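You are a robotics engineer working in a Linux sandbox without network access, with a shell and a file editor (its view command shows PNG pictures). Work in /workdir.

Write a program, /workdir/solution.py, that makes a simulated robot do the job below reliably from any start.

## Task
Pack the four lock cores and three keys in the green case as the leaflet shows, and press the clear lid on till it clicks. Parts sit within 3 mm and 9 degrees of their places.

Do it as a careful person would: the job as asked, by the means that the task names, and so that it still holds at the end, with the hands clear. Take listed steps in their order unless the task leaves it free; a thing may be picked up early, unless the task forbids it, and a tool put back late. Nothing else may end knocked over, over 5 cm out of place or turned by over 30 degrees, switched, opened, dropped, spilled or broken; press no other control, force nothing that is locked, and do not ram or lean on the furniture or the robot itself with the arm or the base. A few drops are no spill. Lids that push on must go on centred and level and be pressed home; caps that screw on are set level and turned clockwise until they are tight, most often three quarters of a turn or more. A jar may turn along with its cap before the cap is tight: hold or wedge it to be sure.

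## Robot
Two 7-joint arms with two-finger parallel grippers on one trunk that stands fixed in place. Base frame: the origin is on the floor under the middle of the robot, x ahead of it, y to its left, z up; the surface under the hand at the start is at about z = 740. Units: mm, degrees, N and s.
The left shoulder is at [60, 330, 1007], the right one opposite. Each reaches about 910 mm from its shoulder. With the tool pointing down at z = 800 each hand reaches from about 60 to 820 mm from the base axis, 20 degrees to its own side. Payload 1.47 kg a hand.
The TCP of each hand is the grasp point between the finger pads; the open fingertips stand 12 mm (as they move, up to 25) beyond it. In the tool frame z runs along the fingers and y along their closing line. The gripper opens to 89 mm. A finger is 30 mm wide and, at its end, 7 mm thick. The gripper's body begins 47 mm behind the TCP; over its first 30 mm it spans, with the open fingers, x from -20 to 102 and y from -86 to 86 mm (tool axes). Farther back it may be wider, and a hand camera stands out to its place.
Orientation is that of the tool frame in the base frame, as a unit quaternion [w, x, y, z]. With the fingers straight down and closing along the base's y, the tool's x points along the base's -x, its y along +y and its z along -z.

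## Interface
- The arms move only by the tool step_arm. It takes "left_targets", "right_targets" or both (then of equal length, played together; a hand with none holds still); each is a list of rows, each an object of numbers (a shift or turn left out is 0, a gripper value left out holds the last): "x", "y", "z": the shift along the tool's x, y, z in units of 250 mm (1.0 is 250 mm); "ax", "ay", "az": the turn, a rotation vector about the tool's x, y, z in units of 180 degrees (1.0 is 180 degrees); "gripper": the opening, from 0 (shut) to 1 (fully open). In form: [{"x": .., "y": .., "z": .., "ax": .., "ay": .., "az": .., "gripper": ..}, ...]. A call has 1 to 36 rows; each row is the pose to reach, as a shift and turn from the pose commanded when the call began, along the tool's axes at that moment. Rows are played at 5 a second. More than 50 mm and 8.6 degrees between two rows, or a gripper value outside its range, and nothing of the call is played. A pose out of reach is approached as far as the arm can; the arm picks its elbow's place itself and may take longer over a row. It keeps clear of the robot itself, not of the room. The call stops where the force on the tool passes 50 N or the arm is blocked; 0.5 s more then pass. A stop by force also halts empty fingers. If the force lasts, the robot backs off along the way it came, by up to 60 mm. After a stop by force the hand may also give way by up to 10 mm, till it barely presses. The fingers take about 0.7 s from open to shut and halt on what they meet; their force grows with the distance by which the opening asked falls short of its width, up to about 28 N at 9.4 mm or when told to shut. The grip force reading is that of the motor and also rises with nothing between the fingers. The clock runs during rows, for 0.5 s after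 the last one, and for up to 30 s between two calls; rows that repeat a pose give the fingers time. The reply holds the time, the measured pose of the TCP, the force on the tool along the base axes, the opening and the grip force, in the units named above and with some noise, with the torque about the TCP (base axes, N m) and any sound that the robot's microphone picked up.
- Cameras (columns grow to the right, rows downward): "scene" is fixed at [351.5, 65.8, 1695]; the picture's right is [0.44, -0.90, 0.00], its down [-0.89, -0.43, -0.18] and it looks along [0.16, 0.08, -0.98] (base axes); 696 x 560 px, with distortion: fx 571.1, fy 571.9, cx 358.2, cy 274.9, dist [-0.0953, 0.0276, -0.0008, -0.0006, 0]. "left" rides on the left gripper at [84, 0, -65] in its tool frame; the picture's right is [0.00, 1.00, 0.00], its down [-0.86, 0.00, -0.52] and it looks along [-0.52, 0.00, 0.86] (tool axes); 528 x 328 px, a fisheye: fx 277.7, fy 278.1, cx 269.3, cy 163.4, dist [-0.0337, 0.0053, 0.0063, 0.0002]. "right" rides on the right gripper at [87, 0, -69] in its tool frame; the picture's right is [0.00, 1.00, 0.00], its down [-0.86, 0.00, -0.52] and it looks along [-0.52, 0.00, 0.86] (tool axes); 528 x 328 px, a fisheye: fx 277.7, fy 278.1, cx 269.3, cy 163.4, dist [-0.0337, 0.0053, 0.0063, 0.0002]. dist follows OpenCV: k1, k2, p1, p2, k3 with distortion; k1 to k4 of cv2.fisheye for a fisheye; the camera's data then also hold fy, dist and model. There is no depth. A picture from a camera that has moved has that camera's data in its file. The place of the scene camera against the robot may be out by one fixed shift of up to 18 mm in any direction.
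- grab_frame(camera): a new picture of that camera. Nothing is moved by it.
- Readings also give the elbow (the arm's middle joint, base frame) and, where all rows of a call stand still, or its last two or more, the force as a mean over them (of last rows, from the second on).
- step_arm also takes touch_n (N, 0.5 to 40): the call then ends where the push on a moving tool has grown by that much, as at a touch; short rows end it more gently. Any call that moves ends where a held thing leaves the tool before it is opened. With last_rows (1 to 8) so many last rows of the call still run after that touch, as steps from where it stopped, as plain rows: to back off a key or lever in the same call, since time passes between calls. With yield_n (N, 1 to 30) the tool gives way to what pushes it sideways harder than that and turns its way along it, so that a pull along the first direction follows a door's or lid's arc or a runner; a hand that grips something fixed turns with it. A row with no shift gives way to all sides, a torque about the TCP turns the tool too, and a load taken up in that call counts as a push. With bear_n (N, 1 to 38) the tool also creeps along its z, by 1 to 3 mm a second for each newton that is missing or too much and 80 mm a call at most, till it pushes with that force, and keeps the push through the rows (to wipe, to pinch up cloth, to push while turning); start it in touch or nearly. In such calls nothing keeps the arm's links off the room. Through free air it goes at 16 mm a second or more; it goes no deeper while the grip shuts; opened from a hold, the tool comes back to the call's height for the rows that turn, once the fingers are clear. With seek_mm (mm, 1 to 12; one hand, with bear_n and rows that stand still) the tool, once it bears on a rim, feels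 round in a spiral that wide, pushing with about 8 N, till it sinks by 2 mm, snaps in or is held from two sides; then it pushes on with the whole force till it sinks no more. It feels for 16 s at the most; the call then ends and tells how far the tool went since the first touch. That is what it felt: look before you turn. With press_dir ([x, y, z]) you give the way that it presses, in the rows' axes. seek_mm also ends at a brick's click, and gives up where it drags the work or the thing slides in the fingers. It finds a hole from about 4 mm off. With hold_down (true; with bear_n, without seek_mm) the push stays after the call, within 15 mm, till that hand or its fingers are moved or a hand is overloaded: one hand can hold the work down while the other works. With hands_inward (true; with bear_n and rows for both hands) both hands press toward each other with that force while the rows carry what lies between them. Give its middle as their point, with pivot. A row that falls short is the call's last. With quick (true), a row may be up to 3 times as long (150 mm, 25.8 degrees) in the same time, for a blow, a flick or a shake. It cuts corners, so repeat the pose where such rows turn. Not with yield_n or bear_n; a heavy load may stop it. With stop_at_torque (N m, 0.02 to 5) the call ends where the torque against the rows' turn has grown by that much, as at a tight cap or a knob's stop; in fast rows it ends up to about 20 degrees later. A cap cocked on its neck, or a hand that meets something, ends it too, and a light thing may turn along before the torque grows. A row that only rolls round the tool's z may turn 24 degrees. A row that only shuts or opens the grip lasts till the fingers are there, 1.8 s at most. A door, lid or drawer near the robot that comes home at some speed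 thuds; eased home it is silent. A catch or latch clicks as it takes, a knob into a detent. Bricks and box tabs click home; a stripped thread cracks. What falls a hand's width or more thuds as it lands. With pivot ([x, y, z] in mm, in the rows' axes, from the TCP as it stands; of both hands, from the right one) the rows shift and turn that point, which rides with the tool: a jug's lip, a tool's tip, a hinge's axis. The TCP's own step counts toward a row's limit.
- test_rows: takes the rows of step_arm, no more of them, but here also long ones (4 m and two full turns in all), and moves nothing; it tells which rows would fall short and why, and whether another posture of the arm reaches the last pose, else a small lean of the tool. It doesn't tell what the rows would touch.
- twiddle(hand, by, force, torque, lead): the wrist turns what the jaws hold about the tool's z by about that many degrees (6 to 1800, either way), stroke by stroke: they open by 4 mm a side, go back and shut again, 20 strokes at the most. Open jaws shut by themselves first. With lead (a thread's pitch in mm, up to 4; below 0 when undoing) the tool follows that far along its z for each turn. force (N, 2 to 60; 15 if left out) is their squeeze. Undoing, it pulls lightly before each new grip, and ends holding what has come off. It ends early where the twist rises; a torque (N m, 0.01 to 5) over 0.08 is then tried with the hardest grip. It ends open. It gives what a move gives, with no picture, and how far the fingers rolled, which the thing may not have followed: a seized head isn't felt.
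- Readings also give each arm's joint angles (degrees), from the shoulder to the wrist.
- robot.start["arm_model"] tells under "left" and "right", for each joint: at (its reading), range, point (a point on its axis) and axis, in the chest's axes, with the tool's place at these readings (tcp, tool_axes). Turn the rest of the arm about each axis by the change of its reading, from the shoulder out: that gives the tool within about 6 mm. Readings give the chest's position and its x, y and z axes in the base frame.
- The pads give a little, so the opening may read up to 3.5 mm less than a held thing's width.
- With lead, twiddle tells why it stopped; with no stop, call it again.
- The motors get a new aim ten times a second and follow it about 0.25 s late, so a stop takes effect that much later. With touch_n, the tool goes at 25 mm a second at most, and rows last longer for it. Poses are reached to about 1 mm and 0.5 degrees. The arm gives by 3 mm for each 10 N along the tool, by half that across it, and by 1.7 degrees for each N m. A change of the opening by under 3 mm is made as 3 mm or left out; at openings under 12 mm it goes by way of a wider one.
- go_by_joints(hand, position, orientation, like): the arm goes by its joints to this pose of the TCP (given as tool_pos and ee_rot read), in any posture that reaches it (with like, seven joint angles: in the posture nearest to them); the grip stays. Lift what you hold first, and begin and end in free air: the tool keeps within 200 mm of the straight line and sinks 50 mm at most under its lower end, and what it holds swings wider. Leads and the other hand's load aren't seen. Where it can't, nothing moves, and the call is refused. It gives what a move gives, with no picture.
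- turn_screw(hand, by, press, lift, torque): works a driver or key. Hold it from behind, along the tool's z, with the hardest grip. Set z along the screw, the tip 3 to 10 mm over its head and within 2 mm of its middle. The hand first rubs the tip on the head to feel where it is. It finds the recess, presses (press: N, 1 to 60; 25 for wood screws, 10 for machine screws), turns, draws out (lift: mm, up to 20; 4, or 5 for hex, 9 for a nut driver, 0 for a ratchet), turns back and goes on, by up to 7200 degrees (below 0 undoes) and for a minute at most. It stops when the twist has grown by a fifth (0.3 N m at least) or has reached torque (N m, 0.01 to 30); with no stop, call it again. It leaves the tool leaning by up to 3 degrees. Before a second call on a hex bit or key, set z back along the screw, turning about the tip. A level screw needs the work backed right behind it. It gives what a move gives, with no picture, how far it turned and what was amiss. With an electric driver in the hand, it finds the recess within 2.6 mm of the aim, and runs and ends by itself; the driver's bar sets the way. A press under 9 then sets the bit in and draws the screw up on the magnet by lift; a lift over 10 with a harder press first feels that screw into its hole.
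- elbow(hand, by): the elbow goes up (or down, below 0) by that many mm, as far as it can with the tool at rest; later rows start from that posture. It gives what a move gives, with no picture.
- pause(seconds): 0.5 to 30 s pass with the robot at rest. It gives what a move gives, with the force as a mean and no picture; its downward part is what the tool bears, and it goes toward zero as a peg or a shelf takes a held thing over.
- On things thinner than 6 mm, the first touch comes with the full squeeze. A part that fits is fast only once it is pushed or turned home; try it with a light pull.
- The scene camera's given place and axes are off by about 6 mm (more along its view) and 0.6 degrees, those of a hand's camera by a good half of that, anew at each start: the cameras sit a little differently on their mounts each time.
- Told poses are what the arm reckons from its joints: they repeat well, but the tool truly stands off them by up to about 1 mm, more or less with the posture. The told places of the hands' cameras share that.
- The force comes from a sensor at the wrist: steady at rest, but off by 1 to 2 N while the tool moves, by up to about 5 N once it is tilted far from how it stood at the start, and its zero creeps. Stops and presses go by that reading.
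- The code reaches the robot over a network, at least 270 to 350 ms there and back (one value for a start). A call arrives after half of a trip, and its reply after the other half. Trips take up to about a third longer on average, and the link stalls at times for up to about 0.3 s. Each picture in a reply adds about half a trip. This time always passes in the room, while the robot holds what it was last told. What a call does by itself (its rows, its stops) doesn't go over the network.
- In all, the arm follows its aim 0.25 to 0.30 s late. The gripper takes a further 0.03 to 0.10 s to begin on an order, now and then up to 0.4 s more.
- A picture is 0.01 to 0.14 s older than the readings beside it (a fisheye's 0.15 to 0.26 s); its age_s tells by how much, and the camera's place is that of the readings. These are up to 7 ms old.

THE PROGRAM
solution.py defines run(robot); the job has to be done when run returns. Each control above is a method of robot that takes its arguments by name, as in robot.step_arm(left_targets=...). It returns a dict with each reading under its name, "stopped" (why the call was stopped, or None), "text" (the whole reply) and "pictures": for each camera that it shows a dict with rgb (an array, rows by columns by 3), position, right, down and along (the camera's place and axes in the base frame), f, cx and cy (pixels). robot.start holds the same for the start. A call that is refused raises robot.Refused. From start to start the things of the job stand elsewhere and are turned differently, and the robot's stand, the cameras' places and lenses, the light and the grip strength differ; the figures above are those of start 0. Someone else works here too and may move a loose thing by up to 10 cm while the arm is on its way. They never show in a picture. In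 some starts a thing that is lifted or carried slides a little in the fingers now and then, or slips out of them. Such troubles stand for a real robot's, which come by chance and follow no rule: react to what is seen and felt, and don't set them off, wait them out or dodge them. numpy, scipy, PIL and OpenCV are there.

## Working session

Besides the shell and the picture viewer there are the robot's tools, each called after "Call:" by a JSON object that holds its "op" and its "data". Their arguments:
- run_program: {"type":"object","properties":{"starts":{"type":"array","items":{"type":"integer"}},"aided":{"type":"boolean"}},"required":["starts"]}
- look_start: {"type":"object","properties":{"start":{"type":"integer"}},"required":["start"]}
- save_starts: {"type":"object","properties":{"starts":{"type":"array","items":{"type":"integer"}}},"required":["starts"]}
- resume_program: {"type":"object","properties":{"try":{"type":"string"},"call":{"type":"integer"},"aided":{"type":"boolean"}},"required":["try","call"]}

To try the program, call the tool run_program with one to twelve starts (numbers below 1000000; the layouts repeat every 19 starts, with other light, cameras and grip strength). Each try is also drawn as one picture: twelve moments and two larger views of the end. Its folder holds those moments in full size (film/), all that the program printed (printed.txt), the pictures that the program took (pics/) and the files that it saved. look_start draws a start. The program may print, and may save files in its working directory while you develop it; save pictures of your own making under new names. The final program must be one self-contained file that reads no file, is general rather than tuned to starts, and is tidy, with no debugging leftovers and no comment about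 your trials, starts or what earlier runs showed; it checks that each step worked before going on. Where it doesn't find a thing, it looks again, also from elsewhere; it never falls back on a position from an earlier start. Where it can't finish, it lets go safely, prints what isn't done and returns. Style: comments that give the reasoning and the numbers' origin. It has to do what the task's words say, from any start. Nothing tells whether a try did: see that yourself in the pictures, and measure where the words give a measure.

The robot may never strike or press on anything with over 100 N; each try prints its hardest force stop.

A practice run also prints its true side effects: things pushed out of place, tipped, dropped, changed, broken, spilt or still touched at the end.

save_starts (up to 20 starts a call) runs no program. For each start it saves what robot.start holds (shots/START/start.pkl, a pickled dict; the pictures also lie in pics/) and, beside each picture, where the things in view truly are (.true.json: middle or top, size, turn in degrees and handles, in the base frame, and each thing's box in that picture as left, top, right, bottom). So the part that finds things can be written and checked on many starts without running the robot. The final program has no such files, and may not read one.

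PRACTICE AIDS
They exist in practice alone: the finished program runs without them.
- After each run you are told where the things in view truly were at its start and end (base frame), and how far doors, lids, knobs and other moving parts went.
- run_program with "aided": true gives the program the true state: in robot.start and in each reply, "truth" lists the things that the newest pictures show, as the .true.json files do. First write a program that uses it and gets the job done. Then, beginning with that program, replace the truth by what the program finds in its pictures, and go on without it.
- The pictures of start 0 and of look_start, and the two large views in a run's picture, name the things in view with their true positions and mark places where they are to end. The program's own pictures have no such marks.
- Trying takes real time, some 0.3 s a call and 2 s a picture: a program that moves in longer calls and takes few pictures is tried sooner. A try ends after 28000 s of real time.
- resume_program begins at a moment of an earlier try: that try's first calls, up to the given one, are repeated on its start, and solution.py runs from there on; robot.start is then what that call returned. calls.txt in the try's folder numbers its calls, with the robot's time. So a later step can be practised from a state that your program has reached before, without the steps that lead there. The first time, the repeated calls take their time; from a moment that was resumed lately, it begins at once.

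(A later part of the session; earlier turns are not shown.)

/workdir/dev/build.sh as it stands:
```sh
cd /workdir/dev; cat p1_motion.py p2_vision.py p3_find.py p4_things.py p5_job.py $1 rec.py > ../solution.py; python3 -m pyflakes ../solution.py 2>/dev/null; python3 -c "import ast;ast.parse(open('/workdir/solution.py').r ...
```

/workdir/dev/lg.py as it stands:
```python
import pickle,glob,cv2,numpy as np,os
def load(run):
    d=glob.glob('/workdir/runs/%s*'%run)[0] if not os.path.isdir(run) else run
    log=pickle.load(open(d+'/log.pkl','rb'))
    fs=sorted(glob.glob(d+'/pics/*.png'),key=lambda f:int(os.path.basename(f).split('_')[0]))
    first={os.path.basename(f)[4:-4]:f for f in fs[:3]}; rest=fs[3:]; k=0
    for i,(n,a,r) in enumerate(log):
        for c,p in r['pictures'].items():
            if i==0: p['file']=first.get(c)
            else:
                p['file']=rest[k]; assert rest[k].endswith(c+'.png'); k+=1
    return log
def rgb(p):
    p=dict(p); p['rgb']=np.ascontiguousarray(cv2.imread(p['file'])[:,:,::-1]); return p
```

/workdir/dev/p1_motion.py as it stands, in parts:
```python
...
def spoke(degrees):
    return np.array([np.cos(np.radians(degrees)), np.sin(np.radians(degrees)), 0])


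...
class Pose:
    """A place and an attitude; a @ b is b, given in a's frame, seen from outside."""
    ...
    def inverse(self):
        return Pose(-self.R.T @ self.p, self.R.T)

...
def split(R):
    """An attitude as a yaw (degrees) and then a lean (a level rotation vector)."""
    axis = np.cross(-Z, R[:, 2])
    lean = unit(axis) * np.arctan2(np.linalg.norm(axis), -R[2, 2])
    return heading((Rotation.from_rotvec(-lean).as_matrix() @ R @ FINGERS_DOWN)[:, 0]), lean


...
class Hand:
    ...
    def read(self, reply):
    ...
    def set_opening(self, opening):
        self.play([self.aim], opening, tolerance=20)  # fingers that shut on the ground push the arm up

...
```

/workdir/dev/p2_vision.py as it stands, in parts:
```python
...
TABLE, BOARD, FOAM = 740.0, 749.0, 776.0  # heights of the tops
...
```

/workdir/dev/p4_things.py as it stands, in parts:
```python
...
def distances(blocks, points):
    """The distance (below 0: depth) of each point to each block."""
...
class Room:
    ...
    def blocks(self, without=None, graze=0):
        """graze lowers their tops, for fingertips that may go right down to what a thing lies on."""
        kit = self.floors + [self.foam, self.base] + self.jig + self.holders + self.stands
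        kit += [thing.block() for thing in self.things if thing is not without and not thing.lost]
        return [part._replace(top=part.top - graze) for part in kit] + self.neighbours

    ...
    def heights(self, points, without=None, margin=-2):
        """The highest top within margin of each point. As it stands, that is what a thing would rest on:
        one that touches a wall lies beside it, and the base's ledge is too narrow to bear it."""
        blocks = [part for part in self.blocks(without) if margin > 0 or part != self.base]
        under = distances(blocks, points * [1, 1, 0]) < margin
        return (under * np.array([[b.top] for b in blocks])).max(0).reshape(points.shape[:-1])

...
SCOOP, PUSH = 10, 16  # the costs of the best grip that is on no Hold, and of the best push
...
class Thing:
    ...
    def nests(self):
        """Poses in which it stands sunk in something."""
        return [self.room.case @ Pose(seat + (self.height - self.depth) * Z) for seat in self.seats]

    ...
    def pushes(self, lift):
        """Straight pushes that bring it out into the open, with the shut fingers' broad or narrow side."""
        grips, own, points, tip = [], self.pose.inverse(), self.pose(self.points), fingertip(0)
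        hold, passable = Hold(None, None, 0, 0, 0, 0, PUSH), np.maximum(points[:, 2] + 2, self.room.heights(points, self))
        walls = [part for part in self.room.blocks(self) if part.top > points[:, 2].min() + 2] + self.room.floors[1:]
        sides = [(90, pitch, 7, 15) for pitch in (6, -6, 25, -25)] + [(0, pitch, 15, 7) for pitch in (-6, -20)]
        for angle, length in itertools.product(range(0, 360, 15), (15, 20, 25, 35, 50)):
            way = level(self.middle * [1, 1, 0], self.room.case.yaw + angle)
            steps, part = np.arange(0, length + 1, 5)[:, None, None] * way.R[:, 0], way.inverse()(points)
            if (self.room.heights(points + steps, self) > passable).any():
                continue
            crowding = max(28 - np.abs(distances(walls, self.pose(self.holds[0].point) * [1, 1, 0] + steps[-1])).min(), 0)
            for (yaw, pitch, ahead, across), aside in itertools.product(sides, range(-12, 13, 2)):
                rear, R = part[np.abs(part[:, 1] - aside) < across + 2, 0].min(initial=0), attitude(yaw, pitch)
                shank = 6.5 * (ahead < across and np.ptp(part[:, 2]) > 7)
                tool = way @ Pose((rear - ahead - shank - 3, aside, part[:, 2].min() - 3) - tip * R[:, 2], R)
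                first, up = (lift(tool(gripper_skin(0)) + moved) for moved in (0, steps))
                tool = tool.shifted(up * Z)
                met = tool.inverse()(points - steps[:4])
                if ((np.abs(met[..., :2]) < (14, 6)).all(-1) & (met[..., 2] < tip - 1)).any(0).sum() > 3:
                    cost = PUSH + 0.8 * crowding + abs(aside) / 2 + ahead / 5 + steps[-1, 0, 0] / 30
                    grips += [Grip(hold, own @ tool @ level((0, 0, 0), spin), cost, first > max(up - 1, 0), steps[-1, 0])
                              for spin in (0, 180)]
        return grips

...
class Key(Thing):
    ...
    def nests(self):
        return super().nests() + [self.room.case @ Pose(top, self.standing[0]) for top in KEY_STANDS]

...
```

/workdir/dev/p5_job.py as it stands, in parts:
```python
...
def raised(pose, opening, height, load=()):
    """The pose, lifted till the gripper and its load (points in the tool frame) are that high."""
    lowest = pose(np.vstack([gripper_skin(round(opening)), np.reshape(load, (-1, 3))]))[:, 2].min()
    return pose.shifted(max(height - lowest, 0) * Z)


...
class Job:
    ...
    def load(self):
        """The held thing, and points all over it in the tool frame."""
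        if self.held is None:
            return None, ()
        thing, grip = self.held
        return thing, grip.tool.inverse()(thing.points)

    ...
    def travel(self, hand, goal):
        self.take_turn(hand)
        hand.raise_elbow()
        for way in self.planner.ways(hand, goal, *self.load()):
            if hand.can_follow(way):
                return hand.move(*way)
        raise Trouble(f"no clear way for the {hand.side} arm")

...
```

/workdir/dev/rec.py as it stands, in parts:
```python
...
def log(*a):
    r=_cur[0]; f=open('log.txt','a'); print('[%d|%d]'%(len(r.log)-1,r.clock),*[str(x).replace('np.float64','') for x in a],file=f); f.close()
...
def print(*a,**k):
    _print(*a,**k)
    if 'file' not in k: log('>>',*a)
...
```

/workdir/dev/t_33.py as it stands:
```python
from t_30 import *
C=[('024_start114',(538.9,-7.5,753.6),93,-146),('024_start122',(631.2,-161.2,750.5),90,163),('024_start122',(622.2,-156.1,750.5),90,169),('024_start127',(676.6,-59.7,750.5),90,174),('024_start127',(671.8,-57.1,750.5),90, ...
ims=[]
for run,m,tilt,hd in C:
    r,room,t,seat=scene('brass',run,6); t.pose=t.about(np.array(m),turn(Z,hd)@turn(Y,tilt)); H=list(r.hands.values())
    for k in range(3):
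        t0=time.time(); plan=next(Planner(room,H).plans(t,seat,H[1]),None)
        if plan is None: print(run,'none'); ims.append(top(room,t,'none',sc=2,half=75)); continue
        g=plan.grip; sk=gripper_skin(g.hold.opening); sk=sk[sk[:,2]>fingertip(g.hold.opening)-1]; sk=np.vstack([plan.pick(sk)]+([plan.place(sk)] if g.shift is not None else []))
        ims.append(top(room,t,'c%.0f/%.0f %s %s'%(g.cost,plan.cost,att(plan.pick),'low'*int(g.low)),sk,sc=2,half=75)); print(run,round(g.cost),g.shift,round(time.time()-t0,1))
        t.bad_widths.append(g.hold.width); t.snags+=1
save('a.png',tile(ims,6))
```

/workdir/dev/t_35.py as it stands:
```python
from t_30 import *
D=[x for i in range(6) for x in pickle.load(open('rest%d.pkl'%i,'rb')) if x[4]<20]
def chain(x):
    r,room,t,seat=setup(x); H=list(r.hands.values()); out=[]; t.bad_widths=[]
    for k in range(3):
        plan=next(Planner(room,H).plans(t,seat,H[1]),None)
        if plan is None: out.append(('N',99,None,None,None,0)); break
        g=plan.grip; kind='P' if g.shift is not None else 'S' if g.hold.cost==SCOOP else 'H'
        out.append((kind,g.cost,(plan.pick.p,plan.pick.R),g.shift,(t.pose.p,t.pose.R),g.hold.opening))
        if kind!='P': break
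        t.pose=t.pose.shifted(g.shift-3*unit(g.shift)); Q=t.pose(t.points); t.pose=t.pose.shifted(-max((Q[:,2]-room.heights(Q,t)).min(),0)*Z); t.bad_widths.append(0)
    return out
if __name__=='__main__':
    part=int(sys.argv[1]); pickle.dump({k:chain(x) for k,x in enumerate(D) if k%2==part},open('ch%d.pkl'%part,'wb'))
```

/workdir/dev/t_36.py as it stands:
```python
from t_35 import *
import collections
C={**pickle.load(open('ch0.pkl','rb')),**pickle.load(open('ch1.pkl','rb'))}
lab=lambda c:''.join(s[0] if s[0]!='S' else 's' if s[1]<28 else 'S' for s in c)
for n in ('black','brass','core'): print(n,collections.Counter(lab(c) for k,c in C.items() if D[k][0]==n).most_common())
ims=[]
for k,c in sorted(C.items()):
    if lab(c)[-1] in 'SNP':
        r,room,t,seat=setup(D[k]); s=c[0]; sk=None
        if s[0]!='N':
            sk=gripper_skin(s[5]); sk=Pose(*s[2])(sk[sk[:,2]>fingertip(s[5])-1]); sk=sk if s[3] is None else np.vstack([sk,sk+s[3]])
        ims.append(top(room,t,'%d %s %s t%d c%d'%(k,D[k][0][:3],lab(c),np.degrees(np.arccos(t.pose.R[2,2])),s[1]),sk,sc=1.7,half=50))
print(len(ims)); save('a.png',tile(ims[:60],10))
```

View /workdir/v/a.png

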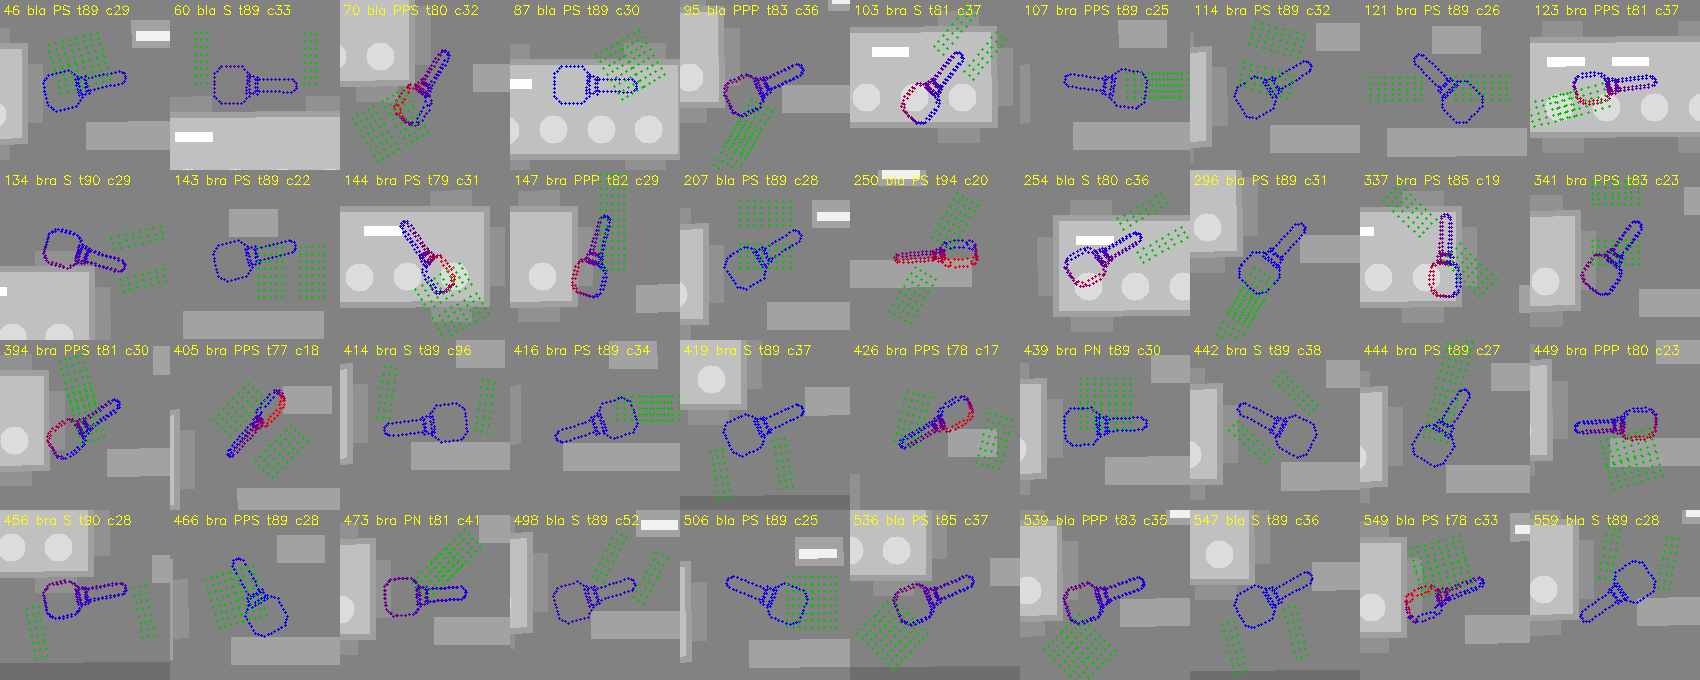

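```bash
cd /workdir/dev; python3 - <<'E'
s=open('p4_things.py').read()
def rep(a,b):
    global s
    assert s.count(a)==1,(s.count(a),a)
    s=s.replace(a,b)
rep("(15, 20, 25, 35, 50))","(15, 20, 25, 35, 50, 65))")
rep("""        walls = [part for part in self.room.blocks(self) if part.top > points[:, 2].min() + 2] + self.room.floors[1:]
""","""        around = self.pose(self.holds[0].point) + [radius * spoke(a) for radius in (10, 18, 26) for a in range(0, 360, 20)]
""")
rep("""            crowding = max(28 - np.abs(distances(walls, self.pose(self.holds[0].point) * [1, 1, 0] + steps[-1])).min(), 0)
""","""            ground = self.room.heights(around + steps[-1], self, 2)
            crowding = (ground != np.median(ground)).mean() + (ground > BOARD).mean()
""")
rep("cost = PUSH + 0.8 * crowding + abs(aside) / 2 + ahead / 5 + steps[-1, 0, 0] / 30","cost = PUSH + 30 * crowding + abs(aside) / 2 + ahead / 5 + steps[-1, 0, 0] / 30 + 60 / length")
open('p4_things.py','w').write(s)
E
python3 t_33.py | head -15; (OMP_NUM_THREADS=1 python3 t_35.py 0 & OMP_NUM_THREADS=1 python3 t_35.py 1; wait); python3 t_36.py
```

```text
024_start114 31 [-24.99995463  -0.04762698   0.        ] 1.5
024_start114 45 [-24.99995463  -0.04762698   0.        ] 1.3
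024_start114 55 [-24.99995463  -0.04762698   0.        ] 1.3
024_start122 27 [-24.99917525  -0.20306859   0.        ] 1.1
024_start122 38 [-24.99917525  -0.20306859   0.        ] 1.3
024_start122 37 None 1.1
024_start122 28 [-19.9993402   -0.16245487   0.        ] 1.3
024_start122 42 [-14.51994422   3.76446808   0.        ] 1.3
024_start122 52 [-19.35992562   5.01929078   0.        ] 1.2
024_start127 24 [-24.0978353    6.65539884   0.        ] 1.3
024_start127 37 [-24.0978353    6.65539884   0.        ] 1.5
024_start127 52 [-24.99926545   0.1916429    0.        ] 1.4
024_start127 29 [-14.45870118   3.9932393    0.        ] 1.2
024_start127 42 [-14.45870118   3.9932393    0.        ] 1.3
024_start127 55 [-14.45870118   3.9932393    0.        ] 1.3
Still running in the background as job /tmp/bash_jobs.1000/fd93227ed93a (pid 1985).
```

```bash
cd /workdir/dev; cat > x5.py <<'E'


# ---- test extra: drops one key again and again and counts the tries to get it back
_insert=Job.insert
class _Dropped(Exception): pass
def _ins(self,hand,goal):
    th=self.held[0]
    if not hasattr(self,'_rng'):
        self._rng=np.random.default_rng(int(self.robot.start['pictures']['scene']['rgb'][::7,::7].sum())); self._n=0
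        self._which=self._rng.choice([4,5,6,6,6]); self._t=self.robot.clock
    if sum(t.packed for t in self.room.things)==self._which and self._n<7 and self.robot.clock<3300:
        if self._n: print('BACK',self._n,'after',int(self.robot.clock-self._t),'s')
        self._n+=1; r=self._rng; a=th.nests()[3+self._which-4].p; u=r.uniform(-0.1,1)
        p=a+(goal.p-a)*u+r.normal(size=3)*[8,5,0]; p[2]=goal.p[2]
        place=raised(Pose(p,goal.R)@self.held[1].tool,hand.opening,self.room.cruise,self.load()[1])
        self.travel(hand,Pose(place.p,Rotation.from_rotvec(r.normal(size=3)*0.04).as_matrix()@place.R))
        hand.set_opening(self.held[1].hold.width+8); log('INJECT',th.name,self.room.case.inverse()(p).round()); hand.set_opening(0)
        self._t=self.robot.clock; th.snags=th.moves=0
        raise _Dropped()
    if isinstance(th,Key) and self._n and sum(t.packed for t in self.room.things)==self._which: print('BACK',self._n,'after',int(self.robot.clock-self._t),'s')
    return _insert(self,hand,goal)
Job.insert=_ins
_pack=Job.pack
def _p(self,name):
    while True:
        try: return _pack(self,name)
        except _Dropped: pass
Job.pack=_p
E
echo ok
```

```text
ok
```

```bash
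tail -n 4 /tmp/bash_jobs.1000/fd93227ed93a/stdout; cd /workdir/dev; sh build.sh x5.py
```

```text
black [('H', 134), ('s', 68), ('Ps', 42), ('PH', 28), ('PS', 8), ('S', 7), ('PPs', 2), ('PPP', 1)]
brass [('H', 84), ('s', 32), ('PH', 26), ('Ps', 19), ('S', 11), ('PPs', 9), ('PS', 5), ('PPS', 2), ('PN', 2)]
core [('H', 75), ('s', 10), ('PH', 8), ('Ps', 1)]
36
```

Call:
{"op": "run_program", "data": {"starts": [133,134,136,138,142,143,145,148], "aided": true}}

```text
start 133: the program ran to its end; ended at 9449 s after 5110 calls; force stops 0; side effects: none; picture: runs/025_start133/film.png
truly, at the start (base frame, mm): matched core middle [477.0, 283.0, 762.0], turned 47.0 degrees; matched core middle [467.0, 228.0, 762.0], turned 121.0 degrees; matched core middle [551.0, 319.0, 747.0], turned -3.0 degrees; matched core middle [483.0, 90.0, 762.0], turned -57.0 degrees; black-headed key middle [514.0, -40.0, 773.0], turned -90.0 degrees; black-headed key middle [514.0, -95.0, 773.0], turned -90.0 degrees; fitting key middle [574.0, -67.0, 773.0], turned -90.0 degrees; case lid middle [643.0, 25.0, 772.0], turned -89.0 degrees; core case middle [540.0, 70.0, 762.0], turned -90.0 degrees; core set kit board middle [590.0, 70.0, 751.0], turned -90.0 degrees; folded green t-shirt middle [624.0, -444.0, 769.0], turned -89.0 degrees; folded green t-shirt middle [641.0, -439.0, 749.0], turned -91.0 degrees
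truly, at the end (base frame, mm): matched core middle [528.0, 112.0, 774.0], turned 32.0 degrees; matched core middle [528.0, 84.0, 774.0], turned 101.0 degrees; matched core middle [528.0, 29.0, 774.0], turned -56.0 degrees; matched core middle [528.0, 56.0, 774.0], turned 5.0 degrees; black-headed key middle [480.0, -21.0, 751.0], turned -162.0 degrees; black-headed key middle [555.0, 108.0, 779.0], turned -90.0 degrees; fitting key middle [573.0, -67.0, 773.0], turned -90.0 degrees; case lid middle [643.0, 25.0, 772.0], turned -89.0 degrees; folded green t-shirt middle [624.0, -444.0, 769.0], turned -89.0 degrees; folded green t-shirt middle [641.0, -439.0, 749.0], turned -91.0 degrees; green crew t-shirt middle [594.0, 609.0, 797.0], its own corners (two of the hem, then the upper outer ends) [[503.0, 645.0, 746.0], [542.0, 615.0, 745.0], [487.0, 520.0, 754.0], [505.0, 580.0, 745.0]], the middle of its top edge [632.0, 604.0, 841.0], 11% lying open; shirt basket middle [590.0, 610.0, 762.0], turned 90.0 degrees; core case middle [540.0, 70.0, 762.0], turned -90.0 degrees; core set kit board middle [590.0, 70.0, 751.0], turned -90.0 degrees
the left arm was stopped on its way (stopped in row 15 (left hand): the held thing left the tool; the commanded pose is now the measured one); trying again
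BACK 1 after 119 s
BACK 2 after 31 s
the fingers met something on the way to the black key; trying again
BACK 3 after 266 s
BACK 4 after 222 s
the right arm was stopped on its way (stopped in row 16 (right hand): the held thing left the tool; the commanded pose is now the measured one); trying again
the right arm was stopped on its way (stopped in row 4 (right hand): the held thing left the tool; the commanded pose is now the measured one); trying again
BACK 5 after 854 s
the fingers met something on the way to the black key; trying again
the fingers met something on the way to the black key; trying again
the fingers met something on the way to the black key; trying again
the fingers met something on the way to the black key; trying again
the fingers met something on the way to the black key; trying again
the grip on the black key reads 0.0 mm; trying again
the fingers met something on the way to the black key; trying again
the fingers met something on the way to the black key; trying again
the fingers met something on the way to the black key; trying again
the fingers met something on the way to the black key; trying again
the fingers met something on the way to the black key; trying again
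BACK 6 after 2189 s
the black key seems to have been moved; trying again
the grip on the black key reads 0.0 mm; trying again
there is no way to get at the black key; trying again
there is no way to get at the black key; trying again
there is no way to get at the black key; trying again
the black key is not where it was; trying again
the grip on the black key reads 0.0 mm; trying again
the grip on the black key reads 0.0 mm; trying again
the black key seems to have been moved; trying again
there is no way to get at the black key; trying again
the grip on the black key reads 0.0 mm; trying again
the black key seems to have been moved; trying again
the black key seems to have been moved; trying again
there is no way to get at the black key; trying again
the black key seems to have been moved; trying again
Stopped: gave up on a black key. Not done: black key, brass key, lid.

start 134: the program ran to its end; ended at 3646 s after 2094 calls; force stops 0; side effects: none; picture: runs/025_start134/film.png
truly, at the start (base frame, mm): matched core middle [500.0, 263.0, 753.0], turned -137.0 degrees; matched core middle [605.0, 274.0, 753.0], turned 62.0 degrees; matched core middle [504.0, 223.0, 753.0], turned -69.0 degrees; matched core middle [586.0, 187.0, 762.0], turned -63.0 degrees; black-headed key middle [564.0, -140.0, 773.0], turned -90.0 degrees; black-headed key middle [564.0, -195.0, 773.0], turned -90.0 degrees; fitting key middle [624.0, -167.0, 773.0], turned -90.0 degrees; case lid middle [686.0, -23.0, 772.0], turned -80.0 degrees; core case middle [590.0, -30.0, 762.0], turned -90.0 degrees; core set kit board middle [640.0, -30.0, 751.0], turned -90.0 degrees; green crew t-shirt middle [644.0, 509.0, 797.0], its own corners (two of the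 hem, then the upper outer ends) [[552.0, 545.0, 746.0], [591.0, 515.0, 745.0], [536.0, 420.0, 754.0], [555.0, 480.0, 745.0]], the middle of its top edge [682.0, 504.0, 841.0], 11% lying open; shirt basket middle [640.0, 510.0, 762.0], turned 90.0 degrees
truly, at the end (base frame, mm): matched core middle [580.0, -16.0, 774.0], turned -168.0 degrees; matched core middle [579.0, 12.0, 774.0], turned 33.0 degrees; matched core middle [581.0, -44.0, 774.0], turned -79.0 degrees; matched core middle [580.0, -71.0, 774.0], turned -99.0 degrees; black-headed key middle [606.0, 9.0, 779.0], turned -90.0 degrees; black-headed key middle [608.0, -29.0, 779.0], turned 90.0 degrees; fitting key middle [606.0, -68.0, 779.0], turned -90.0 degrees; case lid middle [592.0, -29.0, 785.0], turned -90.0 degrees; green crew t-shirt middle [644.0, 509.0, 797.0], its own corners (two of the hem, then the upper outer ends) [[552.0, 545.0, 746.0], [591.0, 515.0, 745.0], [536.0, 420.0, 754.0], [555.0, 480.0, 745.0]], the middle of its top edge [682.0, 504.0, 841.0], 11% lying open; shirt basket middle [640.0, 510.0, 762.0], turned 90.0 degrees; folded green t-shirt middle [674.0, -544.0, 769.0], turned -89.0 degrees; folded green t-shirt middle [691.0, -539.0, 749.0], turned -91.0 degrees
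the right arm was stopped on its way (stopped in row 4 (right hand): the held thing left the tool; the commanded pose is now the measured one); trying again
BACK 1 after 413 s
the left arm was stopped on its way (stopped in row 11 (left hand): the held thing left the tool; the commanded pose is now the measured one); trying again
BACK 2 after 630 s
BACK 3 after 31 s
BACK 4 after 291 s
BACK 5 after 379 s
the grip on the black key reads 0.0 mm; trying again
there is no way to get at the black key; trying again
the grip on the black key reads 0.0 mm; trying again
BACK 6 after 937 s
BACK 7 after 241 s
the left arm was stopped on its way (stopped in row 4 (left hand): the held thing left the tool; the commanded pose is now the measured one); trying again
The cores and keys are packed and the lid has clicked.

start 136: the program ran to its end; ended at 6106 s after 3426 calls; force stops 0; side effects: none; picture: runs/025_start136/film.png
truly, at the start (base frame, mm): matched core middle [478.0, 217.0, 753.0], turned -21.0 degrees; matched core middle [522.0, -233.0, 762.0], turned -48.0 degrees; matched core middle [527.0, 228.0, 753.0], turned -33.0 degrees; matched core middle [469.0, -28.0, 762.0], turned 42.0 degrees; black-headed key middle [514.0, -140.0, 773.0], turned -90.0 degrees; black-headed key middle [514.0, -195.0, 773.0], turned -90.0 degrees; fitting key middle [574.0, -167.0, 773.0], turned -90.0 degrees; case lid middle [617.0, -12.0, 772.0], turned 95.0 degrees; green crew t-shirt middle [594.0, 509.0, 797.0], its own corners (two of the hem, then the upper outer ends) [[502.0, 545.0, 746.0], [541.0, 515.0, 745.0], [486.0, 420.0, 754.0], [505.0, 480.0, 745.0]], the middle of its top edge [632.0, 504.0, 841.0], 11% lying open; shirt basket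 middle [590.0, 510.0, 762.0], turned 90.0 degrees; core case middle [540.0, -30.0, 762.0], turned -90.0 degrees; core set kit board middle [590.0, -30.0, 751.0], turned -90.0 degrees
truly, at the end (base frame, mm): matched core middle [545.0, -14.0, 774.0], turned -36.0 degrees; matched core middle [543.0, -70.0, 774.0], turned -34.0 degrees; matched core middle [546.0, 14.0, 774.0], turned -58.0 degrees; matched core middle [544.0, -42.0, 774.0], turned 38.0 degrees; black-headed key middle [391.0, 87.0, 751.0], turned 155.0 degrees; black-headed key middle [592.0, -30.0, 773.0], turned 88.0 degrees; fitting key middle [588.0, -167.0, 773.0], turned -92.0 degrees; case lid middle [633.0, -13.0, 772.0], turned 93.0 degrees; green crew t-shirt middle [596.0, 509.0, 796.0], its own corners (two of the hem, then the upper outer ends) [[504.0, 545.0, 746.0], [543.0, 515.0, 745.0], [490.0, 417.0, 754.0], [506.0, 480.0, 745.0]], the middle of its top edge [636.0, 503.0, 840.0], 11% lying open; folded green t-shirt middle [624.0, -544.0, 769.0], turned -89.0 degrees; shirt basket middle [591.0, 510.0, 762.0], turned 90.0 degrees; folded green t-shirt middle [641.0, -539.0, 749.0], turned -91.0 degrees
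BACK 1 after 84 s
the black key seems to have been moved; trying again
BACK 2 after 391 s
the right arm was stopped on its way (stopped in row 26 (right hand): the held thing left the tool; the commanded pose is now the measured one); trying again
BACK 3 after 316 s
BACK 4 after 156 s
there is no way to get at the black key; trying again
there is no way to get at the black key; trying again
there is no way to get at the black key; trying again
the black key seems to have been moved; trying again
the black key seems to have been moved; trying again
the grip on the black key reads 0.0 mm; trying again
the black key seems to have been moved; trying again
there is no way to get at the black key; trying again
there is no way to get at the black key; trying again
the grip on the black key reads 0.0 mm; trying again
there is no way to get at the black key; trying again
the grip on the black key reads 0.0 mm; trying again
BACK 5 after 3385 s
the black key did not go into its seat; trying again
BACK 5 after 3637 s
the black key did not go into its seat; trying again
BACK 5 after 3784 s
the black key did not go into its seat; trying again
BACK 5 after 3933 s
the black key did not go into its seat; trying again
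BACK 5 after 4083 s
the black key did not go into its seat; trying again
BACK 5 after 4234 s
the black key did not go into its seat; trying again
BACK 5 after 4378 s
the black key did not go into its seat; trying again
BACK 5 after 4531 s
the black key did not go into its seat; trying again
Stopped: gave up on a black key. Not done: black key, brass key, lid.

start 138: the program ran to its end; ended at 2781 s after 1522 calls; force stops 0; side effects: none; picture: runs/025_start138/film.png
truly, at the start (base frame, mm): matched core middle [622.0, 155.0, 762.0], turned -34.0 degrees; matched core middle [615.0, -85.0, 762.0], turned -122.0 degrees; matched core middle [651.0, 240.0, 753.0], turned -142.0 degrees; matched core middle [619.0, 115.0, 762.0], turned 117.0 degrees; black-headed key middle [664.0, -140.0, 773.0], turned -90.0 degrees; black-headed key middle [664.0, -195.0, 773.0], turned -90.0 degrees; fitting key middle [724.0, -167.0, 773.0], turned -90.0 degrees; case lid middle [824.0, 117.0, 772.0], turned 73.0 degrees; core case middle [690.0, -30.0, 762.0], turned -90.0 degrees; core set kit board middle [740.0, -30.0, 751.0], turned -90.0 degrees
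truly, at the end (base frame, mm): matched core middle [678.0, -15.0, 774.0], turned -50.0 degrees; matched core middle [678.0, -71.0, 774.0], turned -123.0 degrees; matched core middle [678.0, 13.0, 774.0], turned -154.0 degrees; matched core middle [678.0, -43.0, 774.0], turned 166.0 degrees; black-headed key middle [706.0, 10.0, 779.0], turned 89.0 degrees; black-headed key middle [706.0, -30.0, 779.0], turned -90.0 degrees; fitting key middle [704.0, -66.0, 779.0], turned -90.0 degrees; case lid middle [690.0, -29.0, 785.0], turned 90.0 degrees; green crew t-shirt middle [744.0, 509.0, 797.0], its own corners (two of the hem, then the upper outer ends) [[652.0, 545.0, 746.0], [691.0, 515.0, 745.0], [636.0, 420.0, 754.0], [655.0, 480.0, 745.0]], the middle of its top edge [782.0, 504.0, 841.0], 11% lying open; shirt basket middle [740.0, 510.0, 762.0], turned 90.0 degrees; folded green t-shirt middle [774.0, -544.0, 769.0], turned -89.0 degrees; folded green t-shirt middle [791.0, -539.0, 749.0], turned -91.0 degrees
BACK 1 after 89 s
BACK 2 after 32 s
BACK 3 after 87 s
the right arm was stopped on its way (None); trying again
the right arm was stopped on its way (None); trying again
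there is no way to get at the black key; trying again
BACK 4 after 544 s
BACK 5 after 254 s
BACK 6 after 155 s
BACK 7 after 168 s
the right arm was stopped on its way (None); trying again
the right arm was stopped on its way (None); trying again
there is no way to get at the black key; trying again
The cores and keys are packed and the lid has clicked.

start 142: the program ran to its end; ended at 3554 s after 1962 calls; force stops 0; side effects: none; picture: runs/025_start142/film.png
truly, at the start (base frame, mm): matched core middle [574.0, 129.0, 753.0], turned 172.0 degrees; matched core middle [642.0, -223.0, 762.0], turned 87.0 degrees; matched core middle [561.0, -5.0, 762.0], turned 15.0 degrees; matched core middle [606.0, 181.0, 753.0], turned 145.0 degrees; black-headed key middle [614.0, -240.0, 773.0], turned -90.0 degrees; black-headed key middle [614.0, -295.0, 773.0], turned -90.0 degrees; fitting key middle [674.0, -267.0, 773.0], turned -90.0 degrees; case lid middle [779.0, -106.0, 772.0], turned -108.0 degrees; core case middle [640.0, -130.0, 762.0], turned -90.0 degrees; core set kit board middle [690.0, -130.0, 751.0], turned -90.0 degrees; green crew t-shirt middle [694.0, 409.0, 797.0], its own corners (two of the hem, then the upper outer ends) [[602.0, 445.0, 746.0], [641.0, 415.0, 745.0], [587.0, 320.0, 754.0], [605.0, 380.0, 745.0]], the middle of its top edge [732.0, 404.0, 841.0], 11% lying open
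truly, at the end (base frame, mm): matched core middle [628.0, -114.0, 774.0], turned 145.0 degrees; matched core middle [629.0, -171.0, 774.0], turned 131.0 degrees; matched core middle [628.0, -143.0, 774.0], turned -10.0 degrees; matched core middle [629.0, -87.0, 774.0], turned 129.0 degrees; black-headed key middle [655.0, -91.0, 779.0], turned -90.0 degrees; black-headed key middle [655.0, -129.0, 779.0], turned -90.0 degrees; fitting key middle [655.0, -167.0, 779.0], turned -90.0 degrees; case lid middle [641.0, -129.0, 785.0], turned -90.0 degrees; green crew t-shirt middle [694.0, 409.0, 797.0], its own corners (two of the hem, then the upper outer ends) [[602.0, 445.0, 746.0], [641.0, 415.0, 745.0], [587.0, 320.0, 754.0], [605.0, 380.0, 745.0]], the middle of its top edge [732.0, 404.0, 841.0], 11% lying open; shirt basket middle [690.0, 410.0, 762.0], turned 90.0 degrees; folded green t-shirt middle [724.0, -644.0, 769.0], turned -89.0 degrees; folded green t-shirt middle [741.0, -639.0, 749.0], turned -91.0 degrees; core case middle [641.0, -129.0, 762.0], turned -90.0 degrees; core set kit board middle [690.0, -130.0, 751.0], turned -90.0 degrees
the right arm was stopped on its way (stopped in row 16 (right hand): the held thing left the tool; the commanded pose is now the measured one); trying again
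BACK 1 after 312 s
the right arm was stopped on its way (stopped in row 11 (right hand): the held thing left the tool; the commanded pose is now the measured one); trying again
BACK 2 after 423 s
no clear way for the left arm; trying again
BACK 3 after 482 s
the grip on the black key reads 0.0 mm; trying again
there is no way to get at the black key; trying again
the grip on the black key reads 0.0 mm; trying again
BACK 4 after 1823 s
the right arm was stopped on its way (stopped in row 4 (right hand): the held thing left the tool; the commanded pose is now the measured one); trying again
BACK 5 after 239 s
The cores and keys are packed and the lid has clicked.

start 143: the program ran to its end; ended at 1829 s after 1144 calls; force stops 0; side effects: none; picture: runs/025_start143/film.png
truly, at the start (base frame, mm): matched core middle [738.0, 207.0, 753.0], turned 93.0 degrees; matched core middle [570.0, -228.0, 762.0], turned 32.0 degrees; matched core middle [583.0, -86.0, 762.0], turned 157.0 degrees; matched core middle [655.0, 178.0, 753.0], turned -3.0 degrees; black-headed key middle [614.0, -190.0, 773.0], turned -90.0 degrees; black-headed key middle [614.0, -245.0, 773.0], turned -90.0 degrees; fitting key middle [674.0, -217.0, 773.0], turned -90.0 degrees; case lid middle [748.0, -18.0, 772.0], turned 52.0 degrees; core case middle [640.0, -80.0, 762.0], turned -90.0 degrees
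truly, at the end (base frame, mm): matched core middle [627.0, -38.0, 774.0], turned 78.0 degrees; matched core middle [628.0, -121.0, 774.0], turned 49.0 degrees; matched core middle [627.0, -93.0, 774.0], turned 102.0 degrees; matched core middle [628.0, -65.0, 774.0], turned -12.0 degrees; black-headed key middle [656.0, -41.0, 779.0], turned -90.0 degrees; black-headed key middle [654.0, -79.0, 779.0], turned -90.0 degrees; fitting key middle [654.0, -116.0, 779.0], turned -91.0 degrees; case lid middle [640.0, -79.0, 785.0], turned 90.0 degrees; green crew t-shirt middle [694.0, 459.0, 797.0], its own corners (two of the hem, then the upper outer ends) [[602.0, 495.0, 746.0], [641.0, 465.0, 745.0], [586.0, 370.0, 754.0], [605.0, 430.0, 745.0]], the middle of its top edge [732.0, 454.0, 841.0], 11% lying open; shirt basket middle [690.0, 460.0, 762.0], turned 90.0 degrees; folded green t-shirt middle [724.0, -594.0, 769.0], turned -89.0 degrees; folded green t-shirt middle [741.0, -589.0, 749.0], turned -91.0 degrees; core case middle [640.0, -79.0, 762.0], turned -90.0 degrees; core set kit board middle [689.0, -80.0, 751.0], turned -90.0 degrees
the right arm was stopped on its way (stopped in row 5 (right hand): the held thing left the tool; the commanded pose is now the measured one); trying again
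BACK 1 after 318 s
the right arm was stopped on its way (stopped in row 14 (right hand): the held thing left the tool; the commanded pose is now the measured one); trying again
the grip on the brass key reads 0.0 mm; trying again
BACK 2 after 405 s
BACK 3 after 209 s
no clear way for the left arm; trying again
BACK 4 after 267 s
no clear way for the left arm; trying again
BACK 5 after 322 s
no clear way for the left arm; trying again
BACK 6 after 378 s
BACK 7 after 81 s
The cores and keys are packed and the lid has clicked.

start 145: the program ran to its end; ended at 4188 s after 2565 calls; force stops 1, the hardest at 50 N; side effects: none; picture: runs/025_start145/film.png
truly, at the start (base frame, mm): matched core middle [492.0, 81.0, 762.0], turned 93.0 degrees; matched core middle [468.0, -123.0, 762.0], turned 123.0 degrees; matched core middle [549.0, 161.0, 762.0], turned 103.0 degrees; matched core middle [496.0, 235.0, 753.0], turned -146.0 degrees; black-headed key middle [514.0, -140.0, 773.0], turned -90.0 degrees; black-headed key middle [514.0, -195.0, 773.0], turned -90.0 degrees; fitting key middle [574.0, -167.0, 773.0], turned -90.0 degrees; case lid middle [689.0, 23.0, 772.0], turned 75.0 degrees; core case middle [540.0, -30.0, 762.0], turned -90.0 degrees; core set kit board middle [590.0, -30.0, 751.0], turned -90.0 degrees; green crew t-shirt middle [594.0, 509.0, 797.0], its own corners (two of the hem, then the upper outer ends) [[502.0, 545.0, 746.0], [541.0, 515.0, 745.0], [486.0, 420.0, 754.0], [505.0, 480.0, 745.0]], the middle of its top edge [632.0, 504.0, 841.0], 11% lying open
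truly, at the end (base frame, mm): matched core middle [527.0, -38.0, 782.0], turned 21.0 degrees; matched core middle [527.0, -71.0, 774.0], turned 136.0 degrees; matched core middle [528.0, -15.0, 774.0], turned 138.0 degrees; matched core middle [529.0, 14.0, 774.0], turned -169.0 degrees; black-headed key middle [556.0, -30.0, 779.0], turned -90.0 degrees; black-headed key middle [554.0, 8.0, 779.0], turned 90.0 degrees; fitting key middle [556.0, -68.0, 779.0], turned 89.0 degrees; case lid middle [540.0, -29.0, 785.0], turned 90.0 degrees; green crew t-shirt middle [594.0, 509.0, 797.0], its own corners (two of the hem, then the upper outer ends) [[502.0, 545.0, 746.0], [541.0, 515.0, 745.0], [486.0, 420.0, 754.0], [505.0, 480.0, 745.0]], the middle of its top edge [632.0, 504.0, 841.0], 11% lying open; folded green t-shirt middle [624.0, -544.0, 769.0], turned -89.0 degrees; shirt basket middle [590.0, 510.0, 762.0], turned 90.0 degrees; folded green t-shirt middle [641.0, -539.0, 749.0], turned -91.0 degrees
the left arm was stopped on its way (stopped in row 4 (left hand): the held thing left the tool; the commanded pose is now the measured one); trying again
the lock core seems to have been moved; trying again
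the right arm was stopped on its way (stopped in row 3 (right hand): the held thing left the tool; the commanded pose is now the measured one); trying again
the right arm was stopped on its way (stopped in row 4 (right hand): the held thing left the tool; the commanded pose is now the measured one); trying again
the right arm was stopped on its way (stopped in row 24 (right hand): the held thing left the tool; the commanded pose is now the measured one); trying again
BACK 1 after 612 s
BACK 2 after 25 s
the fingers met something on the way to the black key; trying again
the fingers met something on the way to the black key; trying again
the fingers met something on the way to the black key; trying again
the fingers met something on the way to the black key; trying again
the fingers met something on the way to the black key; trying again
the grip on the black key reads 0.0 mm; trying again
the right arm was stopped on its way (stopped in row 2 (right hand): the held thing left the tool; the commanded pose is now the measured one); trying again
the grip on the black key reads 0.0 mm; trying again
BACK 3 after 1245 s
BACK 4 after 172 s
BACK 5 after 280 s
the right arm was stopped on its way (stopped in row 11 (right hand): the held thing left the tool; the commanded pose is now the measured one); trying again
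the fingers met something on the way to the black key; trying again
the fingers met something on the way to the black key; trying again
BACK 6 after 598 s
the right arm was stopped on its way (stopped in row 10 (right hand): the held thing left the tool; the commanded pose is now the measured one); trying again
the right arm was stopped on its way (stopped in row 3 (right hand): the held thing left the tool; the commanded pose is now the measured one); trying again
the right arm was stopped on its way (stopped in row 4 (right hand): the held thing left the tool; the commanded pose is now the measured one); trying again
the lid did not go into its seat; trying again
The cores and keys are packed and the lid has clicked.

start 148: the program ran to its end; ended at 1911 s after 1192 calls; force stops 0; side effects: none; picture: runs/025_start148/film.png
truly, at the start (base frame, mm): matched core middle [550.0, 202.0, 753.0], turned 37.0 degrees; matched core middle [519.0, 129.0, 762.0], turned -151.0 degrees; matched core middle [461.0, -56.0, 762.0], turned 97.0 degrees; matched core middle [449.0, -270.0, 753.0], turned 149.0 degrees; black-headed key middle [514.0, -190.0, 773.0], turned -90.0 degrees; black-headed key middle [514.0, -245.0, 773.0], turned -90.0 degrees; fitting key middle [574.0, -217.0, 773.0], turned -90.0 degrees; case lid middle [673.0, -8.0, 772.0], turned -29.0 degrees; core case middle [540.0, -80.0, 762.0], turned -90.0 degrees; core set kit board middle [590.0, -80.0, 751.0], turned -90.0 degrees
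truly, at the end (base frame, mm): matched core middle [528.0, -37.0, 774.0], turned 4.0 degrees; matched core middle [528.0, -65.0, 774.0], turned -167.0 degrees; matched core middle [527.0, -93.0, 774.0], turned 102.0 degrees; matched core middle [529.0, -121.0, 774.0], turned 124.0 degrees; black-headed key middle [554.0, -41.0, 779.0], turned -90.0 degrees; black-headed key middle [555.0, -80.0, 779.0], turned -90.0 degrees; fitting key middle [554.0, -118.0, 779.0], turned -90.0 degrees; case lid middle [540.0, -79.0, 785.0], turned -90.0 degrees; green crew t-shirt middle [594.0, 459.0, 797.0], its own corners (two of the hem, then the upper outer ends) [[502.0, 495.0, 746.0], [541.0, 465.0, 745.0], [486.0, 370.0, 754.0], [505.0, 430.0, 745.0]], the middle of its top edge [632.0, 454.0, 841.0], 11% lying open; shirt basket middle [590.0, 460.0, 762.0], turned 90.0 degrees; folded green t-shirt middle [624.0, -594.0, 769.0], turned -89.0 degrees; folded green t-shirt middle [641.0, -589.0, 749.0], turned -91.0 degrees; core case middle [540.0, -79.0, 762.0], turned -90.0 degrees; core set kit board middle [590.0, -80.0, 751.0], turned -90.0 degrees
the lock core seems to have been moved; trying again
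BACK 1 after 202 s
BACK 2 after 84 s
BACK 3 after 134 s
BACK 4 after 259 s
BACK 5 after 134 s
BACK 6 after 142 s
BACK 7 after 140 s
The cores and keys are packed and the lid has clicked.
```

```bash
cd /workdir/dev; cat > tr.py <<'E'
# python3 tr.py RUN name-part: when did the true pose of these things change
import lg,sys,numpy as np
L=lg.load(sys.argv[1]); last={}
for i,(n,k,r) in enumerate(L):
    for t in r.get('truth') or []:
        if sys.argv[2] in t['name']:
            c=np.array(t['centre'])
            if t['name'] not in last or np.abs(c-last[t['name']]).max()>float(sys.argv[3]): print(i,t['name'],c); last[t['name']]=c
E
python3 tr.py 025_start136 'kit board' 1.5;  awk '/INJECT/{n++} n>=5' ../runs/025_start136/log.txt | grep -v "refused\|ground\|hunt" | cut -c1-180 | head -16
```

```text
0 core set kit board [590. -30. 751.]
2574 core set kit board [605. -30. 751.]
[842|1465] INJECT black key [ 3. -1. 39.]
[879|1536] measured black key 4 0.53  [570.5  -5.4 762.9] moved 56.2 tilt 78 -89
[934|1637] measured black key 4 0.55  [570.7 -57.8 759.8] moved 53.2 tilt 90 91
[950|1667] measured black key 4 0.46 LOST [544.1  31.2 762.5] moved 0.0 tilt 78 -2
[950|1667] >> there is no way to get at the black key; trying again
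[985|1731] measured black key 4 0.55  [568.9   3.  772.1] moved 7.9 tilt 116 95
[1001|1771] measured black key 4 0.5 LOST [542.5  30.1 770.2] moved 0.0 tilt 102 -179
[1017|1798] measured black key 4 0.51 LOST [570.7  -5.5 770.2] moved 0.0 tilt 102 87
[1033|1823] measured black key 4 0.52  [570.7 -58.9 763.5] moved 9.6 tilt 78 91
[1089|1931] measured black key 4 0.4 LOST [ 729.1 -402.8  754.7] moved 0.0 tilt 102 -4
[1106|1957] measured black key 4 0.55  [570.6  -2.7 763.3] moved 51.4 tilt 78 -89
[1122|1988] measured black key 3 0.51 LOST [667.1 339.  794.9] moved 0.0 tilt 78 3
[1122|1988] >> there is no way to get at the black key; trying again
[1159|2076] measured black key 4 0.46 LOST [554.   22.1 794.1] moved 0.0 tilt 90 -92
[1213|2171] measured black key 4 0.55  [570.8 -59.3 763.3] moved 48.4 tilt 78 91
[1229|2195] measured black key 4 0.55  [570.8  -1.5 763.5] moved 49.1 tilt 78 -90
```

```bash
cd /workdir/dev; grep -n "\*\*" ../runs/025_start145/log.txt | grep -v "held thing left" | cut -c1-220 | tail -8; grep -B4 -A1 "(None)" ../runs/025_start138/log.txt | cut -c1-200 | head -16; grep -B3 "no clear way" ../runs/025_start143/log.txt | cut -c1-200 | head -5
```

```text
157:[1316|2172] ** step_arm stopped in row 1 (right hand): the force on the tool passed its limit at 50 N (the readings are from after the stop); the commanded pose is now the measured one None
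348:[2559|4179] ** step_arm None snap
[417|729] measured black key 4 0.49 LOST [661.7 -55.9 770.2] moved 0.0 tilt 102 -81
[433|754] measured black key 4 0.59  [ 661.9 -245.8  757.9] moved 1.4 tilt 78 88
[450|779] measured black key 4 0.54  [ 661.9 -245.9  757.9] moved 21.4 tilt 78 88
[487|823] hunt black key None 4 [((0.69), [662, -245, 758]), ((0.68), [888, -398, 755]), ((0.67), [768, -4, 752]), ((0.6), [840, 332, 755])]
[500|879] >> the right arm was stopped on its way (None); trying again
[501|881] >> the right arm was stopped on its way (None); trying again
[520|911] hunt black key 70 4 [((0.41), [894, -403, 751]), ((0.4), [864, -403, 751]), ((0.38), [837, -402, 749]), ((0.2), [921, -425, 790])]
--
[1028|1870] hunt black key 135 4 [((0.54), [710, -5, 790]), ((0.5), [605, 126, 764]), ((0.47), [687, 31, 763]), ((0.43), [663, -65, 770])]
[1045|1921] measured black key 4 0.52  [717.    7.3 768.3] moved 34.4 tilt 102 99
[1061|1946] measured black key 4 0.25 LOST [605.3 126.  764. ] moved 0.0 tilt 3 -180
[1098|1991] hunt black key None 4 [((0.72), [890, -403, 749]), ((0.7), [708, -6, 792]), ((0.64), [662, -66, 769]), ((0.62), [839, 335, 795])]
[1106|2041] >> the right arm was stopped on its way (None); trying again
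[1107|2043] >> the right arm was stopped on its way (None); trying again
[1126|2075] hunt black key 70 4 [((0.39), [878, -403, 755]), ((0.38), [856, -403, 755]), ((0.33), [899, -402, 749]), ((0.31), [830, -403, 795])]
[896|1449] ground [ 0.1 -0.1  0.1] [ 0.1 -0.6  0.7]
[899|1453] gripped 21.9 27.9 [ 0.  -0.3  1.1] off [0.1 0.1 0.1]
[900|1454] >> BACK 3 after 209 s
[900|1454] >> no clear way for the left arm; trying again
--
```

```bash
cd /workdir/dev; cat > tr2.py <<'E'
# python3 tr2.py RUN: per drop, where the loose key truly lay (case frame) and what was measured
import lg,sys,re,numpy as np
run=sys.argv[1]; L=lg.load(run); ls=open('/workdir/runs/%s/log.txt'%run).read().split('\n')
case=[np.array(t['centre']) for n,k,r in L for t in r.get('truth') or [] if t['name']=='core case'][0]*[1,1,0]
ev=[(int(re.match(r'\[(\d+)',l)[1]),l) for l in ls if l.startswith('[')]
inj=[i for i,l in ev if 'INJECT' in l]+[len(L)]
homes=np.array([(15,38,779),(15,0,779),(15,-38,779),(-26,-110,773),(-26,-165,773),(34,-137,773)])
for a,b in zip(inj,inj[1:]):
    end=min([i for i,l in ev if a<i<=b and 'BACK' in l]+[b]); T=[]
    for i in range(a+1,end):
        for t in L[i][2].get('truth') or []:
            c=np.array(t['centre'])-case
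            if 'key' in t['name'] and np.linalg.norm(homes-c,axis=1).min()>4 and c[2]<810 and (not T or np.abs(T[-1][1]-c).max()>3): T.append((i,c))
    if end-a>int(sys.argv[2]):
        print(run[-3:],a,end,'true',[(i,c.astype(int).tolist()) for i,c in T[:5]])
E
for s in 133 134 136 138 142 145; do python3 tr2.py 025_start$s 280; done; awk -F'[][|]' '$2>2400 && $2<2580' ../runs/025_start136/log.txt | grep -v "refused\|hunt" | cut -c1-170 | tail -8;  awk -F'[][|]' '$2>1280 && $2<1325' ../runs/025_start145/log.txt | grep -v "refused\|hunt" | cut -c1-170
```

```text
133 1086 2281 true [(1087, [-53, -89, 751]), (1087, [-3, -86, 751]), (1088, [-53, -89, 751]), (1088, [-3, -86, 751]), (1089, [-53, -89, 751])]
134 1023 1538 true [(1024, [-77, -59, 754]), (1024, [-27, -204, 760]), (1025, [-77, -59, 754]), (1025, [-27, -204, 760]), (1026, [-77, -59, 754])]
136 842 2639 true [(843, [29, 0, 773]), (2574, [33, 39, 779]), (2574, [52, -1, 773]), (2574, [47, -137, 773]), (2575, [32, 39, 779])]
142 745 1716 true [(746, [-6, -82, 765]), (1683, [-150, 120, 776]), (1684, [-150, 120, 758]), (1685, [-150, 120, 751])]
145 460 825 true [(461, [-21, -87, 752]), (511, [-19, -92, 751]), (560, [-25, -89, 751]), (610, [-20, -92, 752]), (611, [10, -86, 751])]
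145 854 1586 true [(855, [-40, -71, 751]), (855, [-43, -86, 754]), (856, [-40, -71, 751]), (856, [-43, -86, 754]), (857, [-40, -71, 751])]
[2457|4526] measured black key 4 0.53  [538.7  28.7 770.1] moved 5.1 tilt 102 -174
[2475|4556] measured black key 4 0.52  [568.2   2.9 768.6] moved 13.3 tilt 102 92
[2530|4656] measured black key 4 0.37 LOST [ 506.  -400.2  754.7] moved 0.0 tilt 102 -2
[2548|4686] measured black key 4 0.38 LOST [ 711.5 -396.8  781.5] moved 0.0 tilt 102 4
[2564|4710] measured black key 4 0.45 LOST [511.4 -26.5 786.8] moved 0.0 tilt 90 82
[2565|4710] plan black key right hold 2 110 48.7 low final False cost 116.9 pick (96, 6, -6) place (116, 13, -6) goal [-172.9  108.4  -25.2]
[2574|4733] gripped 0.0 23.1 [-1.6  5.5  0.6] off [-0.9  0.5  3.6]
[2574|4733] >> the grip on the black key reads 0.0 mm; trying again
[1304|2151] measured black key 4 0.8  [ 500.1 -100.9  751.5] moved 0.7 tilt 90 151
[1305|2151] plan black key right hold 2 18 24.7 low final False cost 28.0 pick (-179, 6, 6) place (-150, 6, 6) goal [-173.2  121.   -33.5]
[1313|2169] ground [ 0.5 -0.1  1.1] [-0.5 -0.7  0.6]
[1316|2172] ** step_arm stopped in row 1 (right hand): the force on the tool passed its limit at 50 N (the readings are from after the stop); the commanded pose is now th
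[1316|2172] gripped 0.0 22.0 [-1.1  0.6  2.7] off [ 0.5  0.2 -1.2]
[1316|2172] >> the grip on the black key reads 0.0 mm; trying again
```

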